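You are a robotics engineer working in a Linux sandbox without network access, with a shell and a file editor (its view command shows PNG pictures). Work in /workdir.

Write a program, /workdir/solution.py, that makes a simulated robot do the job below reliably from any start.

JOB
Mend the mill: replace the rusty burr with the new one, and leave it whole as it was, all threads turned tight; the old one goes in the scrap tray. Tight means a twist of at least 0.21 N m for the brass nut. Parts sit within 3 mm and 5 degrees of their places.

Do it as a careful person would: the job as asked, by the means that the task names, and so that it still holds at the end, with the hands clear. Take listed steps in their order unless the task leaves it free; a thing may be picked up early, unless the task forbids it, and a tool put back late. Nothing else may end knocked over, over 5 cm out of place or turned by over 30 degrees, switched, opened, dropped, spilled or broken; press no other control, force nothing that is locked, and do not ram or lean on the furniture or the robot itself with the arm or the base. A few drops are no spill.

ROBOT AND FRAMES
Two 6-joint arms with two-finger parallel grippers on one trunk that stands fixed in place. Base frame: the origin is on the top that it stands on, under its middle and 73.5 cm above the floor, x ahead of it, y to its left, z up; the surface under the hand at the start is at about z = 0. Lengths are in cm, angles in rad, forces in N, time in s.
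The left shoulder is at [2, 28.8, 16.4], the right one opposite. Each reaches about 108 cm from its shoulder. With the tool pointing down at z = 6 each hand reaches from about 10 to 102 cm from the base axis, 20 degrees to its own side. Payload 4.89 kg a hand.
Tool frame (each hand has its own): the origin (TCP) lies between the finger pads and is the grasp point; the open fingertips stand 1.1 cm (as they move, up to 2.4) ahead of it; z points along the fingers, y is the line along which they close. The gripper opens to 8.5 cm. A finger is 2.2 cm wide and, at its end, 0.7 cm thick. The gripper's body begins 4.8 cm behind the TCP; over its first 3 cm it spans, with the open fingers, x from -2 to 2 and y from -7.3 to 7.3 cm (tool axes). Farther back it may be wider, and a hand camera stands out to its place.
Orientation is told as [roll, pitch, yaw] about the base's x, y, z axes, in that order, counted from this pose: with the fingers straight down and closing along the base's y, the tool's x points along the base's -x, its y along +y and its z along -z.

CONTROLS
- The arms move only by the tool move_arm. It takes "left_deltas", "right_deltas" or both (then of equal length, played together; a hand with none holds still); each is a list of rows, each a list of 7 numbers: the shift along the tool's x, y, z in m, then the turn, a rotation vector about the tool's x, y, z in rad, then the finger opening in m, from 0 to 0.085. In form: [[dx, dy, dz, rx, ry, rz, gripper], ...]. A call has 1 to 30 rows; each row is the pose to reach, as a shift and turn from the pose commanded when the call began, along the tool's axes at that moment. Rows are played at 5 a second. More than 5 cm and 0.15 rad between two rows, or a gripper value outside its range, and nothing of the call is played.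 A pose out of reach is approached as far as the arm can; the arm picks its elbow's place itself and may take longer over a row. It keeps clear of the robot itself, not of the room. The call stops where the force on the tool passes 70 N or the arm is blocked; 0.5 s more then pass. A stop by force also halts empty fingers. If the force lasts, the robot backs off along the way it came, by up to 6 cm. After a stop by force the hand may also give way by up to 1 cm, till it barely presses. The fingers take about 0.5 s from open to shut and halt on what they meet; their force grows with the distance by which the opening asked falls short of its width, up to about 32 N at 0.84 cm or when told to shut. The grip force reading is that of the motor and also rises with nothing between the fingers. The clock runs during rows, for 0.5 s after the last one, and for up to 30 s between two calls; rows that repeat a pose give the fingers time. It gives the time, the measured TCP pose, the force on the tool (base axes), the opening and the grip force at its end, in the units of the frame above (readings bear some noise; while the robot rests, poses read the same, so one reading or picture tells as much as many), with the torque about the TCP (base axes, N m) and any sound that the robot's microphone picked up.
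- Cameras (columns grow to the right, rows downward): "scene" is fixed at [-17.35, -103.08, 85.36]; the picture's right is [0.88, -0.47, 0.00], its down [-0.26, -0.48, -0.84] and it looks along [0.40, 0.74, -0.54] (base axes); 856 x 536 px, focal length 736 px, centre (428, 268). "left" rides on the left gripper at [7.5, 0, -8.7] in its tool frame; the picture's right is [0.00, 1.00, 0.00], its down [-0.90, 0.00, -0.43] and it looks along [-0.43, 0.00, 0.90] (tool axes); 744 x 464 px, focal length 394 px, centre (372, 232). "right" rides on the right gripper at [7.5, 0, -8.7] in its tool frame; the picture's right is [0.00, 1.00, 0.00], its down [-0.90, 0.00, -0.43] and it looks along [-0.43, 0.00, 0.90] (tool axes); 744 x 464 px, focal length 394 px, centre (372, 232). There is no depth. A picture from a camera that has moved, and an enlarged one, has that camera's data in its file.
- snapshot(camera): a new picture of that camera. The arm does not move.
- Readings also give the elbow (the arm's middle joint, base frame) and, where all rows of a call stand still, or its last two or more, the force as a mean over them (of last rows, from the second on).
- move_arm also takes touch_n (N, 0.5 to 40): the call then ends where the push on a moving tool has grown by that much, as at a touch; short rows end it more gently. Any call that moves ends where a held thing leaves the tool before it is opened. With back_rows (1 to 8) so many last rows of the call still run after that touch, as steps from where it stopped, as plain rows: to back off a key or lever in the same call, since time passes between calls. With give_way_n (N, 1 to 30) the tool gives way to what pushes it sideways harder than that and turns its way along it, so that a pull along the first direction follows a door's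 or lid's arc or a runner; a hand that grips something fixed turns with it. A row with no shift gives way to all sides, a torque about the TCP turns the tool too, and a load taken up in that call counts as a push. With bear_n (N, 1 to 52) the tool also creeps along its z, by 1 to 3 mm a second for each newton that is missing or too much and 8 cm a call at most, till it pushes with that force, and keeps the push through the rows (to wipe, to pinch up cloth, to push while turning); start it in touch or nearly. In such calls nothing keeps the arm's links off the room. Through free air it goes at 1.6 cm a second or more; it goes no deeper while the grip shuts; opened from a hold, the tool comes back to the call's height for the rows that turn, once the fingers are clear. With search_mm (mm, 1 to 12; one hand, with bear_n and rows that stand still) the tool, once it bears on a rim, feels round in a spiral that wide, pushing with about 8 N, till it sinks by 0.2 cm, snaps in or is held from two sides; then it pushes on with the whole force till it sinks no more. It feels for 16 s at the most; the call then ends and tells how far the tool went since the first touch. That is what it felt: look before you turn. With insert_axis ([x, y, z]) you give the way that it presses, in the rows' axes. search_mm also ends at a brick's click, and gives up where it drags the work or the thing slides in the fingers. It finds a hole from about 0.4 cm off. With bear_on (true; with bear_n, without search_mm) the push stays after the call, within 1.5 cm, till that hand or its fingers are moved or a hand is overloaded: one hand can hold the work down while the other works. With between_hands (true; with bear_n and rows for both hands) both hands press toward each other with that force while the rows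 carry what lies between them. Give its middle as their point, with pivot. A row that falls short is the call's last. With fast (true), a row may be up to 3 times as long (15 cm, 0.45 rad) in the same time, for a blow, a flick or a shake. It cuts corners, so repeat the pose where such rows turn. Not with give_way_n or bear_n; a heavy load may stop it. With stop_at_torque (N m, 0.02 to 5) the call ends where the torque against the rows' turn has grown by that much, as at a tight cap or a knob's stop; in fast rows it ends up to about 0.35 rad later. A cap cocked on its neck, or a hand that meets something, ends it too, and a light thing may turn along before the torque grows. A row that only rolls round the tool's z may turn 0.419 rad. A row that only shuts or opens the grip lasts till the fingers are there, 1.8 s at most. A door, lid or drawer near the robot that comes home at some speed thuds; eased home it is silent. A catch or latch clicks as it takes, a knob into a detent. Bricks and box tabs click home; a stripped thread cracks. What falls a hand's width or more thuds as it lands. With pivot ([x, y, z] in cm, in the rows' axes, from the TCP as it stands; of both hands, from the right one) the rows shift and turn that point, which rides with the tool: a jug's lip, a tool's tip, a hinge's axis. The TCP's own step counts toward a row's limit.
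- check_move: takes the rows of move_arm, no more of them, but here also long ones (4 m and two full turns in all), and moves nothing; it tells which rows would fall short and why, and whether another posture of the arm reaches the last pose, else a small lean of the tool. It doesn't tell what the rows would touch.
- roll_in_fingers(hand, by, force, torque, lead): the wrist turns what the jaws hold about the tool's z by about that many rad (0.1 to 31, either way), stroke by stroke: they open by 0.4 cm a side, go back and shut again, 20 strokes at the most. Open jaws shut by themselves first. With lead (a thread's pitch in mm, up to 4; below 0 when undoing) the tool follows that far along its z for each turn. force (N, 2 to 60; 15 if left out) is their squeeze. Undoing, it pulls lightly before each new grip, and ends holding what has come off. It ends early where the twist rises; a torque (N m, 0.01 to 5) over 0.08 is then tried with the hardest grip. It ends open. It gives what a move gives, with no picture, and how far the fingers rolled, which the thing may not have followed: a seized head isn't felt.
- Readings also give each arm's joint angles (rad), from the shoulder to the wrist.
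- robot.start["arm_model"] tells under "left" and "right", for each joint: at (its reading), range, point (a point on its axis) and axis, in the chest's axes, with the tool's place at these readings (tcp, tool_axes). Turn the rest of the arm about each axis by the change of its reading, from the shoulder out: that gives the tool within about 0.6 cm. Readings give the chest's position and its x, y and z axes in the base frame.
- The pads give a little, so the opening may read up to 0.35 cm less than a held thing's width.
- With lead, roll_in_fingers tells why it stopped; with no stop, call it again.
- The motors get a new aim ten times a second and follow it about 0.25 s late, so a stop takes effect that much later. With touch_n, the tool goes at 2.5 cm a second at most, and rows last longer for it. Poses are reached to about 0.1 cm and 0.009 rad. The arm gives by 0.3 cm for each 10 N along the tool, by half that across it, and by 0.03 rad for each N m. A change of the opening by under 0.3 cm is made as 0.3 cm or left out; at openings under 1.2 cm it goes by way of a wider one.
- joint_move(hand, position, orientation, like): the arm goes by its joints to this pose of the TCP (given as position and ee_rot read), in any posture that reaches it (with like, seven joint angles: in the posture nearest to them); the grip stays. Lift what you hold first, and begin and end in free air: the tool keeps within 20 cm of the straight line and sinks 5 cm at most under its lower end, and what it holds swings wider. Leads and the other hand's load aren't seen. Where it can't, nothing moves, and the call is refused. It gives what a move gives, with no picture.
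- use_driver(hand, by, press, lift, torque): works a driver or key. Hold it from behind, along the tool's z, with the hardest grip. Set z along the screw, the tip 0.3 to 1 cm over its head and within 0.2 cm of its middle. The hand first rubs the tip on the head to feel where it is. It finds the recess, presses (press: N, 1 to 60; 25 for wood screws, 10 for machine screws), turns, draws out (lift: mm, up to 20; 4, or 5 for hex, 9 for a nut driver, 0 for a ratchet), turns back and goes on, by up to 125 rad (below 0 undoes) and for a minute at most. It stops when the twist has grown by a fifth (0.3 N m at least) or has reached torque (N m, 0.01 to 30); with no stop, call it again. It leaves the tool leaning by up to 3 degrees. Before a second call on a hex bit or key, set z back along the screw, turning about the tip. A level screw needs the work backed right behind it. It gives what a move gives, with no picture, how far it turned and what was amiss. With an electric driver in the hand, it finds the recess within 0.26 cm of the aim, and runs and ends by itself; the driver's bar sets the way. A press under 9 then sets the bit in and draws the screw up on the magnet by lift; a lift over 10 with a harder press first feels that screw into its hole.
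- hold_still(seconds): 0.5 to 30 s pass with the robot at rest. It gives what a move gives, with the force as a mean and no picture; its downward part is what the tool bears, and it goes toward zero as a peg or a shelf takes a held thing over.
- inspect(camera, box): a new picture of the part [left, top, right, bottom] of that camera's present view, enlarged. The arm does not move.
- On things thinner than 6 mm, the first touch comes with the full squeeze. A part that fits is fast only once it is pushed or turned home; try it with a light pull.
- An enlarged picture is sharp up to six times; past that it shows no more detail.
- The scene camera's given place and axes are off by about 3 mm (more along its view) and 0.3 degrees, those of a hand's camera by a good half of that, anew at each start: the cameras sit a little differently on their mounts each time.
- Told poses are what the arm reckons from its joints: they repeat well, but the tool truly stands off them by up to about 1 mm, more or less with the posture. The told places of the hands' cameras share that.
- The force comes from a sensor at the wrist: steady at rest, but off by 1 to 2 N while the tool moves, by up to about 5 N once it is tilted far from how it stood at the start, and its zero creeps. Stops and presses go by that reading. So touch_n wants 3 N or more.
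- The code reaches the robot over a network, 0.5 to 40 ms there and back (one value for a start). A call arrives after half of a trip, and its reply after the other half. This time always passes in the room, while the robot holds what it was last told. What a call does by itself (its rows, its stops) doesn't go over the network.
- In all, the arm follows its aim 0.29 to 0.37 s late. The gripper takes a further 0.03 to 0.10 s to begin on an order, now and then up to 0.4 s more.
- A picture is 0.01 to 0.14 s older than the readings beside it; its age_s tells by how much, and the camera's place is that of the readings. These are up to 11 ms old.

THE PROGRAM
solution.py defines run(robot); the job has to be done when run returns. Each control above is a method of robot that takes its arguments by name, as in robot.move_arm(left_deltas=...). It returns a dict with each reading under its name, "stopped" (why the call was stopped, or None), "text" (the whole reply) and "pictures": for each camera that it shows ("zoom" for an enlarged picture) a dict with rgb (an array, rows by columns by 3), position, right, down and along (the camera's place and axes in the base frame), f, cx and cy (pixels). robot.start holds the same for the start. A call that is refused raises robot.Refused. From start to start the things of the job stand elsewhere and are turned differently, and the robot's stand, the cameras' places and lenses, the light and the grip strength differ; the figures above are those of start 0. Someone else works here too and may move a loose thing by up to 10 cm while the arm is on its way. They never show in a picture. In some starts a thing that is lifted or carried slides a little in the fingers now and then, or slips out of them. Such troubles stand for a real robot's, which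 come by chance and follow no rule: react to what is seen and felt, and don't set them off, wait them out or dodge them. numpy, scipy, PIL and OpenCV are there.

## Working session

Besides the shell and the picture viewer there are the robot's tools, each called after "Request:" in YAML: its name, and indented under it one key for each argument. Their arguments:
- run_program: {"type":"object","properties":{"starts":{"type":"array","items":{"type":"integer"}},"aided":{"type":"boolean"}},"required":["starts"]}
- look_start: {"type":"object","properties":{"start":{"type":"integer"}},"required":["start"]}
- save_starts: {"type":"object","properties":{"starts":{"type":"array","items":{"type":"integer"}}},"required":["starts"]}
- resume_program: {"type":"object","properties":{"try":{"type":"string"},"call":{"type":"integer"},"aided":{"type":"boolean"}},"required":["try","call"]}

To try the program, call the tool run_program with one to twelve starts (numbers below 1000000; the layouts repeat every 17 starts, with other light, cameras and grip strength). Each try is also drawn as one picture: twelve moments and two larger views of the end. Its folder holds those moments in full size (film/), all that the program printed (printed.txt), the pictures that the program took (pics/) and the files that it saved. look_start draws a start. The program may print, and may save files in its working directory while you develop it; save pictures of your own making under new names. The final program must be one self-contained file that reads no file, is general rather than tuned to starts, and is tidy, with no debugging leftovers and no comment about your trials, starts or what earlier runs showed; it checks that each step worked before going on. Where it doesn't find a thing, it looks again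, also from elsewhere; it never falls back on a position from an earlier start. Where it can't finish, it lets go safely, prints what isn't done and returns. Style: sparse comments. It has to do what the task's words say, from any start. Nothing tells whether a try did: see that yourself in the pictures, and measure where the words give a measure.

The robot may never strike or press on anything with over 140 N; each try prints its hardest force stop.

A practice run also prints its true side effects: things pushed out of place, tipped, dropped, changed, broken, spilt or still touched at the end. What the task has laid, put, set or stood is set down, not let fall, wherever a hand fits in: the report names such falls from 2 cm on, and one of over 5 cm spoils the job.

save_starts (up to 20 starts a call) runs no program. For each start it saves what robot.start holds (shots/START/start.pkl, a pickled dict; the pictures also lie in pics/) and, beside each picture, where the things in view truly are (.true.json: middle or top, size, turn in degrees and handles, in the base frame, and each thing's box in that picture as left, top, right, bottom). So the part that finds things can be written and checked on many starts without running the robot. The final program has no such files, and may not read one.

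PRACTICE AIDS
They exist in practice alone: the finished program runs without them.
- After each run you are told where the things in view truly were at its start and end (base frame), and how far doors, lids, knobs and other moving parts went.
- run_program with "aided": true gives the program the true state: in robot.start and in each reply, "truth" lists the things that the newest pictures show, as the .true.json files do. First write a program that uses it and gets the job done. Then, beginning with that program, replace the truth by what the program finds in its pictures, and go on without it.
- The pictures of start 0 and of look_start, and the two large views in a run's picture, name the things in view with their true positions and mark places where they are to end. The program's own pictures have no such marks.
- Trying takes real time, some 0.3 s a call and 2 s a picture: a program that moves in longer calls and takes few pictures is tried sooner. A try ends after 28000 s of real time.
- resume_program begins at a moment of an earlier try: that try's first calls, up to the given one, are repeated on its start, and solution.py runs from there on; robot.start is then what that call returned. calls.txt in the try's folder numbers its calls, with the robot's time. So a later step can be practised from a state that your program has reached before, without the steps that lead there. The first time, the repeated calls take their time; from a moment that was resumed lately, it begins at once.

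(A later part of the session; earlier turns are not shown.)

View /workdir/pics/b.png

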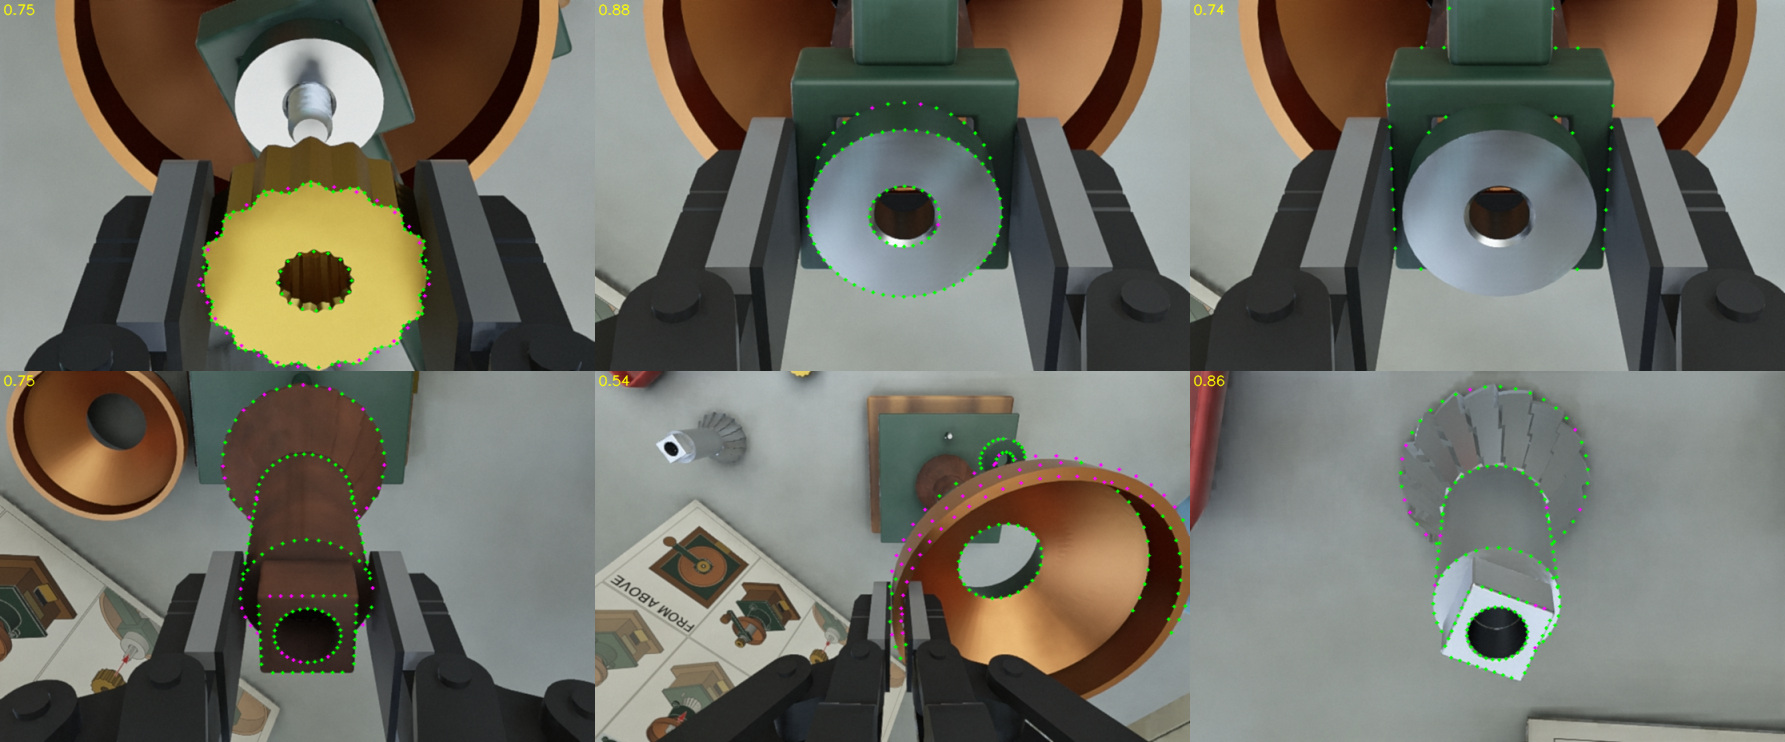

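```bash
cd /workdir; ls; ls src dev runs; cat src/a_vision.py
```

```text
dev
pics
runs
shots
solution.py
src
start0
dev:
P.pkl
P2.pkl
base.py
draw.py
e1.py
e2.py
e3.py
e4.py
e5.py
e6.py
e7.py
g1.py
g2.py
g3.py
geo.pkl
geo_fit.py
mont.py
pr.sh
t1.py

runs:
002_start0
003_start0
004_start0
005_start0
006_start0
007_start0
008_start0
009_start0
010_start0
011_start1

src:
a_vision.py
"""Replace the mill's burr. Lengths are in cm, angles in rad, poses in the base frame.

The right hand does all the work. Every part is located by fitting its edge model to
pictures of the hand camera, both where it rests and while it is held.
"""
import itertools

import cv2
import numpy as np
from scipy.ndimage import distance_transform_edt
from scipy.spatial.transform import Rotation

PI = np.pi
UP = np.array([0.0, 0.0, 1.0])


# ---------------------------------------------------------------- geometry

def wrap(angle, period=2 * PI):
    return (angle + period / 2) % period - period / 2


def unit(v):
    return v / np.maximum(np.linalg.norm(v, axis=-1, keepdims=True), 1e-9)


def turn(rotvec):
    return cv2.Rodrigues(np.asarray(rotvec, float))[0]


def heading(yaw):
    return np.stack([np.cos(yaw), np.sin(yaw), np.zeros_like(yaw)], -1)


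def steps(half, step):
    count = int(np.ceil(half / step - 1e-6))
    return np.arange(-count, count + 1) * step


def grid(*axes):
    return np.stack(np.meshgrid(*axes, indexing="ij"), -1).reshape(-1, len(axes)).astype(float)


class Pose:
    def __init__(self, p=(0, 0, 0), R=np.eye(3)):
        self.p, self.R = np.array(p, float), np.array(R, float)

    def __matmul__(self, other):
        return Pose(self(other.p), self.R @ other.R)

    def __call__(self, points):
        return np.asarray(points) @ self.R.T + self.p

    @property
    def inverse(self):
        return Pose(-self.R.T @ self.p, self.R.T)

    @property
    def yaw(self):
        return np.arctan2(self.R[1, 0] - self.R[0, 1], self.R[0, 0] + self.R[1, 1])

    @property
    def tilt(self):
        return np.arccos(np.clip(self.R[2, 2], -1, 1))

    def shifted(self, shift):
        return Pose(self.p + shift, self.R)

    def raised(self, height):
        return self.shifted(height * UP)

    def at_height(self, z):
        return self.raised(z - self.p[2])

    def spun(self, angle):
        return self @ upright(yaw=angle)


def upright(p=(0, 0, 0), yaw=0.0, pitch=0.0):
    return Pose(p, turn(yaw * UP) @ turn([0, pitch, 0]))


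# ---------------------------------------------------------------- part models
# An edge point holds its place, its tangent and the normals of the two faces beside it;
# it shows where just one of these faces the camera. Creases are made to show always.

TOP, CREASE, BOTTOM = 1, 0, -1


def edge(points, tangents, kind):
    tangents = unit(tangents)
    cap = np.tile(UP * (kind or 1), (len(points), 1))
    return np.hstack([points, tangents, cap, np.cross(tangents, UP) if kind else -cap])


def ring(radius, z, count, kind=CREASE, x=0.0):
    out = heading(np.arange(count) * 2 * PI / count)
    return edge(radius * out + [x, 0, z], np.cross(UP, out), kind)


def line(start, end, count, kind=CREASE):
    span = np.subtract(end, start)
    return edge(start + np.linspace(0.12, 0.88, count)[:, None] * span, np.tile(span, (count, 1)), kind)


def square(half, z, count, kind=CREASE):
    corners = [(half, half, z), (-half, half, z), (-half, -half, z), (half, -half, z)]
    return np.vstack([line(corners[i - 1], corners[i], count, kind) for i in range(4)])


def flutes(radius, depth, number, z):
    a = np.arange(number * 6) * 2 * PI / (number * 6)
    r, out = (radius + depth * np.cos(number * a))[:, None], heading(a)
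    return edge(r * out + z * UP, r * np.cross(UP, out) - (depth * number * np.sin(number * a))[:, None] * out, CREASE)


def wall(r0, r1, z0, z1, count, x=0.0):
    """The outline of a cone or cylinder, from whichever side it is seen."""
    a, t = grid(np.arange(60) * PI / 30, np.linspace(0.1, 0.9, count)).T
    along = (r1 - r0) * heading(a) + (z1 - z0) * UP
    faces = [(z1 - z0) * heading(a + side * PI / 60) + (r0 - r1) * UP for side in (-1, 1)]
    return np.hstack([r0 * heading(a) + [x, 0, z0] + t[:, None] * along, unit(along), *faces])


class Solid:
    """A box or, with radii (outer and inner, at foot and top), the ring that fills that box."""

    def __init__(self, low, high, radii=None):
        self.low, self.high, self.radii = np.minimum(low, high), np.maximum(low, high), radii

    def holds(self, points, skin):
        if self.radii is None:
            return np.ones(points.shape[:-1], bool)
        t = (points[..., 2] - self.low[2]) / (self.high[2] - self.low[2])
        r = np.linalg.norm(points[..., :2] - (self.low + self.high)[:2] / 2, axis=-1)
        out0, out1, in0, in1 = self.radii
        return (r < out0 + t * (out1 - out0) - skin) & (r > in0 + t * (in1 - in0) + (skin if in0 else -1))

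    def hides(self, points, eye, skin=0.05):
        ray = eye - points + 1e-9
        a, b = (self.low + skin - points) / ray, (self.high - skin - points) / ray
        enter, leave = np.maximum(np.minimum(a, b).max(1), 0), np.minimum(np.maximum(a, b).min(1), 1)
        hit = enter < leave
        if self.radii is not None and hit.any():
            t = np.linspace(enter[hit], leave[hit], 12, axis=1)[..., None]
            hit[hit] = self.holds(points[hit, None] + t * ray[hit, None], skin).any(1)
        return hit

    def samples(self, step=0.7):
        points = grid(*[np.linspace(a, b, int((b - a) / step) + 2) for a, b in zip(self.low, self.high)])
        return points[self.holds(points, -0.2)]


def block(half, z0, z1):
    return Solid((-half, -half, z0), (half, half, z1))


def lathe(r0, r1, z0, z1, bore=(0, 0), x=0.0):
    r = max(r0, r1)
    return Solid((x - r, -r, z0), (x + r, r, z1), (r0, r1, *bore))


class Shape:
    """Round edges do not depend on the part's yaw; keyed ones repeat with its period."""

    def __init__(self, round_edges, keyed_edges, period, solids, patch):
        self.edges = np.vstack(round_edges + keyed_edges)
        self.keyed = np.arange(len(self.edges)) >= sum(map(len, round_edges))
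        self.period, self.solids, self.patch = period, solids, patch[:, :3]
        self.bulk = np.vstack([solid.samples() for solid in solids])
        self.radius = np.linalg.norm(self.bulk[:, :2], axis=1).max()
        self.height = max(solid.high[2] for solid in solids)
        self.middle = (self.bulk.min(0) + self.bulk.max(0)) / 2


PLATE_Z, SHOULDER_Z, STUD_Z = 8.5, 18.4, 20.7
EAR_X = (-4.7, 4.7)

BASE = Shape(
    [ring(0.3, STUD_Z, 16), ring(0.59, SHOULDER_Z, 20, TOP)],
    [square(6.56, 8.46, 14, TOP), square(6.58, 7.8, 14, BOTTOM)] + [ring(0.18, 9.95, 8, x=x) for x in EAR_X],
    PI / 2,
    [block(8.15, 0, 1.4), block(6, 1.4, 7.8), block(6.56, 7.8, 8.46), lathe(0.6, 0.6, PLATE_Z, SHOULDER_Z),
     lathe(0.4, 0.4, SHOULDER_Z, STUD_Z - 0.15)],
    square(6.0, PLATE_Z, 8))
BURR = Shape(
    [ring(0.68, 9.8, 28), ring(1.5, 8.45, 36), ring(1.5, 3.0, 36), ring(2.95, 0.03, 40), wall(1.5, 1.5, 3.0, 8.45, 10),
     wall(2.95, 1.6, 0, 3.0, 5)],
    [square(0.97, 9.78, 8)],
    PI / 2,
    [lathe(2.9, 1.5, 0, 3.0), lathe(1.5, 1.5, 3.0, 8.45), block(0.97, 8.45, 9.78)],
    np.vstack([ring(1.52, z, 12) for z in (4, 5.5, 7)] + [ring(0.85, 9.82, 12)]))
HOPPER = Shape(
    [ring(5.6, 7.4, 56), ring(5.18, 7.4, 56), ring(5.18, 5.85, 48), ring(5.6, 5.8, 48, BOTTOM), ring(2.1, 3.0, 28),
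     ring(3.78, 0, 36, BOTTOM)],
    [e for x in EAR_X for e in (ring(1.02, 0.84, 24, TOP, x), ring(1.02, 0, 24, BOTTOM, x), ring(0.45, 0.84, 14, x=x))],
    PI,
    [lathe(5.6, 5.6, 5.8, 7.4, (5.18, 5.18)), lathe(2.5, 5.6, 3.0, 5.85, (2.1, 5.18)),
     lathe(3.78, 3.6, 0, 2.9, (3.3, 2.3))] + [lathe(1.02, 1.02, 0, 0.84, (0.42, 0.42), x) for x in EAR_X],
    ring(5.39, 7.42, 32))
CRANK = Shape(
    [],
    [square(1.68, 1.37, 8, TOP), square(1.68, 0.03, 8, BOTTOM), square(1.09, 1.39, 6), wall(1.38, 1.38, 2.5, 3.8, 3, 9.8),
     ring(1.35, 3.95, 24, TOP, 9.8)]
    + [line(*[(x, side * 0.78, z) for x in (5.2 + 3.4 * side, 5.2 - 3.4 * side)], 16, kind)
       for side in (-1, 1) for z, kind in ((0.8, TOP), (0.1, BOTTOM))],
    2 * PI,
    [Solid((-1.68, side * 1.09, 0), (1.68, side * 1.68, 1.38)) for side in (-1, 1)]
    + [Solid((side * 1.09, -1.68, 0), (side * 1.68, 1.68, 1.38)) for side in (-1, 1)]
    + [Solid((1.6, -0.78, 0.1), (10.6, 0.78, 0.8)), lathe(0.6, 1.38, 0.8, 2.4, x=9.8), lathe(1.38, 1.35, 2.4, 4.0, x=9.8)],
    np.vstack([line((2, 0, 0.82), (8, 0, 0.82), 12), square(1.4, 1.4, 3)]))
SPACER = Shape(
    [ring(1.405, 0.9, 56), ring(0.51, 0.9, 24), ring(1.405, 0, 36, BOTTOM)], [], 0,
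    [lathe(1.4, 1.4, 0, 0.9, (0.45, 0.45))],
    ring(0.95, 0.92, 16))
NUT = Shape(
    [ring(1.5, 1.7, 32), ring(0.49, 1.7, 16)], [flutes(1.495, 0.065, 16, 1.7)], PI / 8,
    [lathe(1.44, 1.44, 0, 1.7, (0.45, 0.45))],
    ring(1.0, 1.72, 16))
TRAY = Shape(
    [], [square(6.0, 2.8, 10, TOP), square(5.8, 0, 10, BOTTOM), square(5.74, 2.8, 10, BOTTOM)], PI / 2,
    [Solid((-6, side * 5.7, 0), (6, side * 6, 2.8)) for side in (-1, 1)]
    + [Solid((side * 5.7, -6, 0), (side * 6, 6, 2.8)) for side in (-1, 1)] + [block(5.8, 0, 0.4)],
    square(4.2, 0.42, 5))

# Hue in degrees and saturation, each from and to.
GREEN, COPPER, BRASS = (90, 200, 0.12, 1), (10, 42, 0.35, 1), (33, 65, 0.4, 1)
RED, RUST, STEEL = (-25, 15, 0.35, 1), (-25, 35, 0.25, 1), (-60, 300, 0, 0.27)


class Body:
    def __init__(self, name, shape, colour, pose=None):
        self.name, self.shape, self.colour, self.pose = name, shape, colour, pose


# ---------------------------------------------------------------- seeing
# The hand frame is the tool frame turned over, so that its z is up while the fingers point down.

TOOL_AXES = np.diag([-1.0, 1.0, -1.0])
CAMERA_PITCH = 0.4449
CAMERA = Pose((-7.51, 0, 8.73), turn([0, -CAMERA_PITCH, 0]) @ [[0, 1, 0], [1, 0, 0], [0, 0, -1]])
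FOCAL, WIDTH, HEIGHT = 394.3, 744, 464


def finger_reach(opening):
    return np.sqrt(5.715 ** 2 - (opening / 2 - 0.6) ** 2) - 3.33


def finger_solids(opening):
    tip, y = -finger_reach(opening), opening / 2
    boxes = [((-1.2, y, tip - 0.1), (1.2, y + 0.9, tip + 3.9)), ((-1.0, y + 0.7, tip + 0.3), (1.0, y + 2.3, tip + 4)),
             ((-1.7, y, tip + 3.5), (1.7, 7.5, 9))]
    return [Solid(np.multiply(a, (1, side, 1)), np.multiply(b, (1, side, 1))) for a, b in boxes for side in (-1, 1)]


class View:
    """A picture with the hand's pose. The mount's error is an array shared by all views."""

    def __init__(self, picture, hand, opening, mount_error):
        self.rgb = np.asarray(picture["rgb"], np.float32)
        self.f, self.centre = picture["f"], np.array([picture["cx"], picture["cy"]]) - 0.5
        self.hand, self.mount_error = hand, mount_error
        self.fingers = finger_solids(opening)
        self.slopes = self.gradients(self.rgb)
        self.noise = max(0.6, float(np.median(np.linalg.norm(self.slopes[0][::4, ::4], axis=2))))
        self.fields = {}

    @staticmethod
    def gradients(image):
        smooth = cv2.GaussianBlur(image, (0, 0), 0.8)
        return [cv2.Sobel(smooth, cv2.CV_32F, dx, 1 - dx, scale=1 / 8) for dx in (1, 0)]

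    def camera(self, extra=0.0):
        error = self.mount_error + extra
        return self.hand @ Pose(CAMERA.p + error[:3], turn(error[3:]) @ CAMERA.R)

    def project(self, points, extra=0.0):
        seen = self.camera(extra).inverse(points)
        return self.centre + self.f * seen[..., :2] / np.maximum(seen[..., 2:], 0.1)

    def scale(self, point):
        return self.f / max(self.camera().inverse(point)[2], 1.0)

    def shows(self, points, occluders):
        eye, pixels = self.camera().p, self.project(points)
        clear = ((pixels > 3) & (pixels < np.array(self.rgb.shape[1::-1]) - 4)).all(1)
        for solids, pose in [(self.fingers, self.hand), *occluders]:
            local, local_eye = pose.inverse(points), pose.inverse(eye)
            for solid in solids:
                if clear.any():
                    clear[clear] = ~solid.hides(local[clear], local_eye)
        return clear

    def outline(self, shape, pose, others, rough=False):
        """The shape's visible edge points, in its own frame, and their normals in the picture."""
        edges = shape.edges[~shape.keyed] if rough else shape.edges
        sight = pose.inverse(self.camera().p) - edges[:, :3]
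        edges = edges[(sight * edges[:, 6:9]).sum(1) * (sight * edges[:, 9:]).sum(1) <= 0]
        edges = edges[self.shows(pose(edges[:, :3]), [(shape.solids, pose), *others])]
        along = unit(self.project(pose(edges[:, :3] + 0.01 * edges[:, 3:6])) - self.project(pose(edges[:, :3])))
        return edges[:, :3], along[:, ::-1] * (-1, 1)

    @staticmethod
    def sample(image, pixels):
        pixels = pixels.astype(np.float32)
        return cv2.remap(image, pixels[..., 0], pixels[..., 1], cv2.INTER_LINEAR)

    def edge_offsets(self, pixels, normals, reach):
        """How far along each normal the likeliest edge lies; nan where there is none."""
        offsets = steps(reach + 1, 1.0)
        across = pixels[:, None] + normals[:, None] * offsets[:, None]
        sideways = normals[:, None, ::-1] * (-1, 1)
        slope = sum(self.sample(self.slopes[axis], across + shift * sideways) * normals[:, axis, None, None]
                    for axis in (0, 1) for shift in (-1.5, 0, 1.5))
        strength = np.linalg.norm(slope, axis=2) / 3
        before, here, after = strength[:, :-2], strength[:, 1:-1], strength[:, 2:]
        peaks = (here >= before) & (here > after) & (here > 2.5 * self.noise)
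        merit = peaks * np.sqrt(here) * np.exp(-1.2 * (offsets[1:-1] / reach) ** 2)
        best = np.arange(len(pixels)), merit.argmax(1)
        fraction = 0.5 * (before - after)[best] / np.minimum((before + after - 2 * here)[best], -1e-6)
        return np.where(merit[best] > 0, offsets[1:-1][best[1]] + fraction, np.nan)

    def edge_match(self, pixels, normals, tolerance):
        """Near 1 where an edge with that normal lies within so many pixels, near 0 in clutter."""
        level = max(0, round(2 * np.log2(tolerance / 2)))
        shrink = 2 ** (-level / 2)
        if level not in self.fields:
            gx, gy = self.gradients(cv2.resize(self.rgb, None, fx=shrink, fy=shrink, interpolation=cv2.INTER_AREA))
            xx, yy, xy = (gx * gx).sum(2), (gy * gy).sum(2), (gx * gy).sum(2)
            field = np.dstack([xx - yy, 2 * xy]) / (xx + yy + 25)[..., None]
            self.fields[level] = cv2.GaussianBlur(field, (0, 0), 0.8)
        doubled = np.c_[normals[:, 0] ** 2 - normals[:, 1] ** 2, 2 * normals[:, 0] * normals[:, 1]]
        return (self.sample(self.fields[level], (pixels + 0.5) * shrink - 0.5) * doubled).sum(2)


def occluders(bodies):
    return [(body.shape.solids, body.pose) for body in bodies]


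def search(views, shape, poses, shifts, step, others=(), rough=False):
    """For each pose, the best of its shifts; as (score, pose), the best first."""
    found, others = [], occluders(others)
    for pose in poses:
        total, count = np.zeros(len(shifts)), 20
        for view in views:
            points, normals = view.outline(shape, pose, others, rough)
            if len(points):
                pixels = view.project(pose(points) + shifts[:, None])
                total += view.edge_match(pixels, normals, step * view.scale(pose(shape.middle))).sum(1)
                count += len(points)
        found.append((total.max() / count, pose.shifted(shifts[total.argmax()])))
    return sorted(found, key=lambda item: -item[0])


def colour_share(views, body, pose, others=()):
    """The share of the body's visible surface that has its colour."""
    points, hiding = pose(body.shape.patch), [(body.shape.solids, pose), *occluders(others)]
    colours = [view.sample(view.rgb, view.project(points)[None])[0][view.shows(points, hiding)] for view in views]
    colours = np.vstack(colours)
    if len(colours) < 4:
        return 1.0
    hue, saturation, _ = cv2.cvtColor(colours[None] / 255, cv2.COLOR_RGB2HSV)[0].T
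    hue, (low, high, dull, vivid) = (hue + 60) % 360 - 60, body.colour
    return np.mean((hue >= low) & (hue <= high) & (saturation >= dull) & (saturation <= vivid))


# How far a fit may stray from its first guess: shifts along, and turns about, the base axes.
RESTING = (0.5, 0.5, 0.004, 0.0002, 0.0002, 0.1)
FREE = (0.5, 0.5, 0.5, 0.1, 0.1, 0.1)


def fit(views, items, others=(), reaches=(0.15, 0.08, 0.05, 0.04), calibrate=False):
    """Fits (shape, pose, spread) items to the pictures' edges, and the camera's mount if asked.

    Returns (share of the edge points that were matched, pose) for each item.
    """
    spread = np.concatenate([item[2] for item in items] + [[0.2] * 3 + [0.003] * 3] * calibrate)
    x, others = np.zeros(len(spread)), occluders(others)

    def placed(x, i):
        shape, pose, _ = items[i]
        rotation, pivot = turn(x[6 * i + 3:6 * i + 6]), pose(shape.middle)
        return Pose(pivot + rotation @ (pose.p - pivot) + x[6 * i:6 * i + 3], rotation @ pose.R)

    def misses(x, match):
        view, i, points, targets, normals, noise = match
        return ((view.project(placed(x, i)(points), x[-6:] * calibrate) - targets) * normals).sum(1) / noise

    for reach in reaches:
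        matches, visible = [], np.full(len(items), 10.0)
        for view, i in itertools.product(views, range(len(items))):
            shape, pose = items[i][0], placed(x, i)
            hiding = others + [(items[j][0].solids, placed(x, j)) for j in range(len(items)) if j != i]
            points, normals = view.outline(shape, pose, hiding)
            if len(points):
                scale, pixels = view.scale(pose(shape.middle)), view.project(pose(points), x[-6:] * calibrate)
                offsets = view.edge_offsets(pixels, normals, max(2.5, reach * scale))
                ok = ~np.isnan(offsets)
                targets = (pixels + normals * offsets[:, None])[ok]
                matches.append((view, i, points[ok], targets, normals[ok], np.hypot(0.6, 0.015 * scale)))
                visible[i] += len(points)
        for _ in range(4):
            normal, right = np.diag(spread ** -2.0), -x / spread ** 2
            for match in matches:
                miss, slopes = misses(x, match), np.zeros((len(match[2]), len(x)))
                for k in [*range(6 * match[1], 6 * match[1] + 6), *range(6 * len(items), len(x))]:
                    slopes[:, k] = (misses(x + 1e-4 * np.eye(len(x))[k], match) - miss) / 1e-4
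                weighted = slopes.T * 0.3 / (1 + (miss * 0.04 / reach) ** 2)
                normal, right = normal + weighted @ slopes, right - weighted @ miss
            x = x + np.linalg.solve(normal, right)
    matched = np.zeros(len(items))
    for match in matches:
        matched[match[1]] += np.sum(np.abs(misses(x, match)) < 2)
    if calibrate:
        views[0].mount_error += x[-6:]
    return [(matched[i] / visible[i], placed(x, i)) for i in range(len(items))]
```

```bash
cd /workdir; cat dev/base.py; cat dev/draw.py; cat dev/t1.py; cat dev/pr.sh; cat dev/mont.py
```

```text
import numpy as np, cv2, pickle
from scipy.spatial.transform import Rotation as Rot
R0=np.diag([-1.,1.,-1.]); Z=np.array([0,0,1.]); pi=np.pi
def rot(rpy): return Rot.from_euler('xyz',rpy).as_matrix()@R0
def orient(yaw,tilt=(0,0)): return Rot.from_euler('xyz',[tilt[0],tilt[1],yaw]).as_matrix()@R0
def wrap(a): return (a+pi)%(2*pi)-pi
def dirv(a): return np.array([np.cos(a),np.sin(a),0])
class Arm:
    def __init__(s,bot,side): s.bot=bot; s.side=side; s.grip=8.5; s.sync()
    def get(s,k): return np.array(s.bot.last[s.side+'_'+k])
    p=property(lambda s:s.get('position')); R=property(lambda s:rot(s.get('ee_rot')))
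    F=property(lambda s:s.get('contact_force')); T=property(lambda s:s.get('torque')); w=property(lambda s:float(s.get('gripper_width')))
    def sync(s):
        q=s.get('joint angles'); e=s.get('ee_rot'); g=(q[0]-q[6])*(1 if s.side=='right' else -1)
        s.cp=s.p; s.yaw=g+wrap(e[2]-g); s.tilt=e[:2]
    def go(s,p=None,yaw=None,tilt=None,grip=None,step=4.0,turn=0.14,hold=0,**kw):
        if grip is not None: s.grip=grip
        tgt=np.r_[s.cp if p is None else p, s.tilt if tilt is None else tilt, s.yaw if yaw is None else yaw]
        while True:
            cur=np.r_[s.cp,s.tilt,s.yaw]; d=tgt-cur; cR=orient(s.yaw,s.tilt)
            n=max(1,int(np.ceil(max(np.linalg.norm(d[:3])/step,(np.linalg.norm(d[3:5])+abs(d[5]))/turn))))
            m=min(n,30-hold,max(1,int(2.9/max(abs(d[5])/n,1e-6))))
            rows=[]
            for k in range(1,m+1):
                q=cur+d*k/n
                rows.append([*(cR.T@(q[:3]-s.cp)/100),*Rot.from_matrix(cR.T@orient(q[5],q[3:5])).as_rotvec(),s.grip/100])
            rows+= [rows[-1]]*hold
            o=s.bot.call('move_arm',**{s.side+'_deltas':[[float(x) for x in q] for q in rows]},**kw)
            s.cp=q[:3]; s.tilt=q[3:5]; s.yaw=q[5]
            if 'out of reach' in o['text']: raise RuntimeError(o['text'])
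            if o['stopped'] and 'on the row' in o['text'] and 'bear_n' not in kw and d[:3]@d[:3]>1e-6:
                q=cur+d*((s.p-cur[:3])@d[:3])/(d[:3]@d[:3]); s.cp=q[:3]; s.tilt=q[3:5]; s.yaw=q[5]
            elif o['stopped'] or 'bear_n' in kw: s.sync()
            if s.bot.verbose: print('      err mm',np.round((s.p-s.cp)*10,1),'mrad',np.round(Rot.from_matrix(s.R@orient(s.yaw,s.tilt).T).as_rotvec()*1e3))
            if m==n or o['stopped']: return o
    def up(s,z,**kw): return s.go(np.r_[s.cp[:2],z],**kw)
    def snap(s): return s.bot.call('snapshot',camera=s.side)['pictures'][s.side]
class Bot:
    def __init__(s,robot):
        s.robot=robot; s.last=dict(robot.start); s.L=Arm(s,'left'); s.Rr=Arm(s,'right'); s.verbose=True; s.mute='left_'
    def call(s,name,**kw):
        o=getattr(s.robot,name)(**kw); s.last.update(o)
        if s.verbose:
            print('>>',name,{k:v for k,v in kw.items() if 'deltas' not in k},'pics',list(o.get('pictures',{})))
            print('   '+' | '.join(l for l in o['text'].split('\n') if not any(x in l for x in ('chest','elbow','joint angles','joints allow',s.mute))).replace('right_','').replace('contact_',''))
        return o
def truth(o): return {t['name']:t for t in o.get('truth',[])}
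def tr(b,*names,cam='scene'):
    T=truth(b.call('snapshot',camera=cam))
    for n in names:
        if n in T: print('   TRUE',n,T[n]['centre'],T[n]['yaw'],T[n]['tilt'],T[n]['foot_top_z'])
    return T
def zoom(b,side,P,half):
    A=b.L if side=='left' else b.Rr
    c=A.p+A.R@np.array([7.5,0,-8.7]); d=A.R.T@(np.array(P)-c)
    z=d@[-0.427,0,0.904]; u=372+394.3*d[1]/z; v=232+394.3*(d@[-0.904,0,-0.427])/z; h=394.3*half/z
    return b.call('inspect',camera=side,box=[int(max(0,u-h*1.6)),int(max(0,v-h)),int(min(744,u+h*1.6)),int(min(464,v+h))])['pictures']['zoom']
LOG=[]
def keep(b,pic,tag):
    LOG.append(dict(tag=tag,pic=pic,last={k:v for k,v in b.last.items() if k not in('pictures','text','arm_model')}))
    pickle.dump(LOG,open('log.pkl','wb'))
def view(b,P,dist,az,el,half,tag):
    A=b.Rr; tilt=(0,np.radians(el-64.6)); R=orient(az,tilt); al=R@[-0.43,0,0.903]
    p=np.array(P)-al*dist-R@[7.54,0,-8.74]
    A.up(max(A.cp[2],p[2],28)); A.go(np.r_[p[:2],A.cp[2]],az,tilt); A.go(p,hold=1)
    keep(b,zoom(b,'right',P,half),tag)
def overlay(view, bodies, others=(), size=(595,371), text=''):
    im=np.clip(view.rgb,0,255).astype(np.uint8).copy()
    for shape,pose in bodies:
        pts,n=view.outline(shape,pose,list(others)+[(s.solids,p) for s,p in bodies if p is not pose])
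        if not len(pts): continue
        px=view.project(pose(pts)); sc=view.scale(pose(shape.middle)); off=view.edge_offsets(px,n,max(2.5,.04*sc))
        good=np.abs(np.nan_to_num(off,nan=99))<2*np.hypot(.6,.015*sc)
        for q,g in zip(px,good): cv2.circle(im,(int(round(q[0]*8)),int(round(q[1]*8))),14 if sc>20 else 7,(0,255,0) if g else (255,0,255),-1,cv2.LINE_AA,3)
    im=cv2.resize(im,size,interpolation=cv2.INTER_AREA)
    cv2.putText(im,text,(3,14),cv2.FONT_HERSHEY_SIMPLEX,.45,(255,255,0),1,cv2.LINE_AA)
    return im
def sheet(ims,path,cols=3):
    ims=list(ims)
    while len(ims)%cols: ims.append(ims[0]*0)
    cv2.imwrite(path,np.vstack([np.hstack(ims[i:i+cols]) for i in range(0,len(ims),cols)])[...,::-1])
import pickle,json,time
from PIL import Image
exec(open('src/a_vision.py').read()); exec(open('dev/draw.py').read())
err=np.array([.28,-.154,0,-.0026,.0018,0])
def mk(p,w):
    cam=Pose(p['position'],Rotation.from_matrix(np.array([p['right'],p['down'],p['along']]).T).as_matrix())
    return View(p,cam@CAMERA.inverse,w,err)
def load(path,w):
    p=json.load(open(path[:-3]+'json')); p['rgb']=np.array(Image.open(path).convert('RGB')); return mk(p,w)
V=[mk(e['pic'],8.5) for e in pickle.load(open('dev/geo.pkl','rb'))]
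ims=[]
def show(v,shape,pose,spread,others=()):
    t=time.time(); (q,p),=fit([v],[(shape,pose,spread)],others); rel=v.hand.inverse@p
    print(round(q,2),p.p.round(3),np.degrees([p.yaw,p.tilt]).round(2),'in hand',rel.p.round(3),'t',round(time.time()-t,2),'noise',v.noise)
    ims.append(overlay(v,[(shape,p)],occluders(others),text='%.2f'%q))
# global searches in the top view
top=V[24]
for name,shape,yaws,rough in (('burr',BURR,[0],True),('hopper',HOPPER,[0],True),('tray',TRAY,np.arange(9)*PI/18,False),('nut',NUT,[0],True)):
    t=time.time(); r=search([top],shape,[upright(c,y) for c in grid(np.arange(12,60,6),np.arange(-36,37,6),[0]) for y in yaws],grid(steps(3,.3),steps(3,.3),[0]),.3,rough=rough)
    print(name,[(round(s,2),p.p[:2].round(1).tolist()) for s,p in r[:5]],round(time.time()-t,1))
v=load('runs/005_start0/pics/030_zoom.png',3.0)
r=search([v],NUT,[v.hand@upright((0,0,-2.4),y) for y in np.arange(6)*PI/48],grid(steps(.3,.05),steps(.3,.05),steps(.3,.1)),.05); print(r[0][0])
show(v,NUT,r[0][1],FREE)
v=load('runs/005_start0/pics/069_zoom.png',3.4)
r=search([v],SPACER,[v.hand@upright((0,0,-1.7),0,p) for p in steps(.15,.05)],grid(steps(.4,.08),steps(.3,.08),steps(.4,.1)),.08); print(r[0][0])
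show(v,SPACER,r[0][1],FREE); sp=Body('',SPACER,0,fit([v],[(SPACER,r[0][1],FREE)])[0][1])
show(v,CRANK,v.hand@upright((-.1,0,-3.1),PI,.09),FREE,[sp])
v=load('runs/007_start0/pics/128_zoom.png',2.9); show(v,BURR,v.hand@upright((0,0,-10.0)),FREE)
v=load('runs/007_start0/pics/103_right.png',.57); show(v,HOPPER,v.hand@upright((-.25,5.25,-8.45),-.05),FREE)
show(V[14],BURR,upright((41.3,-14.6,0),1.18),RESTING)
sheet(ims,'pics/b.png')
#!/bin/bash
grep -v -e taken -e snapshot -e 'move_arm {} ' -e 'times; it has' -e ">> inspect" runs/$1/printed.txt | sed -e 's/gripper_width/w/; s/grasp_force/g/; s/position/p/; s/mean force/mf/; s/ee_rot/r/; s/time: //; s/torque/T/; s/force:/F:/; s/the force on the tool changed by as much as was asked.*/TOUCH/; s/: \[/[/g; s/, / /g; s/ | / /g' | awk '/^      err/{sub(/^ +/," ");printf "%s",$0;next}{printf "\n%s",$0}' | cut -c1-${2:-260}
import sys
from PIL import Image, ImageDraw
out,cols=sys.argv[1],int(sys.argv[2]); fs=sys.argv[3:]
sc=1
if fs[0].startswith('s='): sc=float(fs[0][2:]); fs=fs[1:]
ims=[Image.open(f).convert('RGB') for f in fs]
ims=[i.resize((int(i.width*sc),int(i.height*sc)),Image.LANCZOS) if sc!=1 else i for i in ims]
w=max(i.width for i in ims);h=max(i.height for i in ims)
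W=Image.new('RGB',(w*cols,h*((len(ims)+cols-1)//cols)))
for k,i in enumerate(ims):
    W.paste(i,((k%cols)*w,(k//cols)*h)); ImageDraw.Draw(W).text(((k%cols)*w+3,(k//cols)*h+3),fs[k][-28:],fill=(255,255,0))
W.save(out)
```

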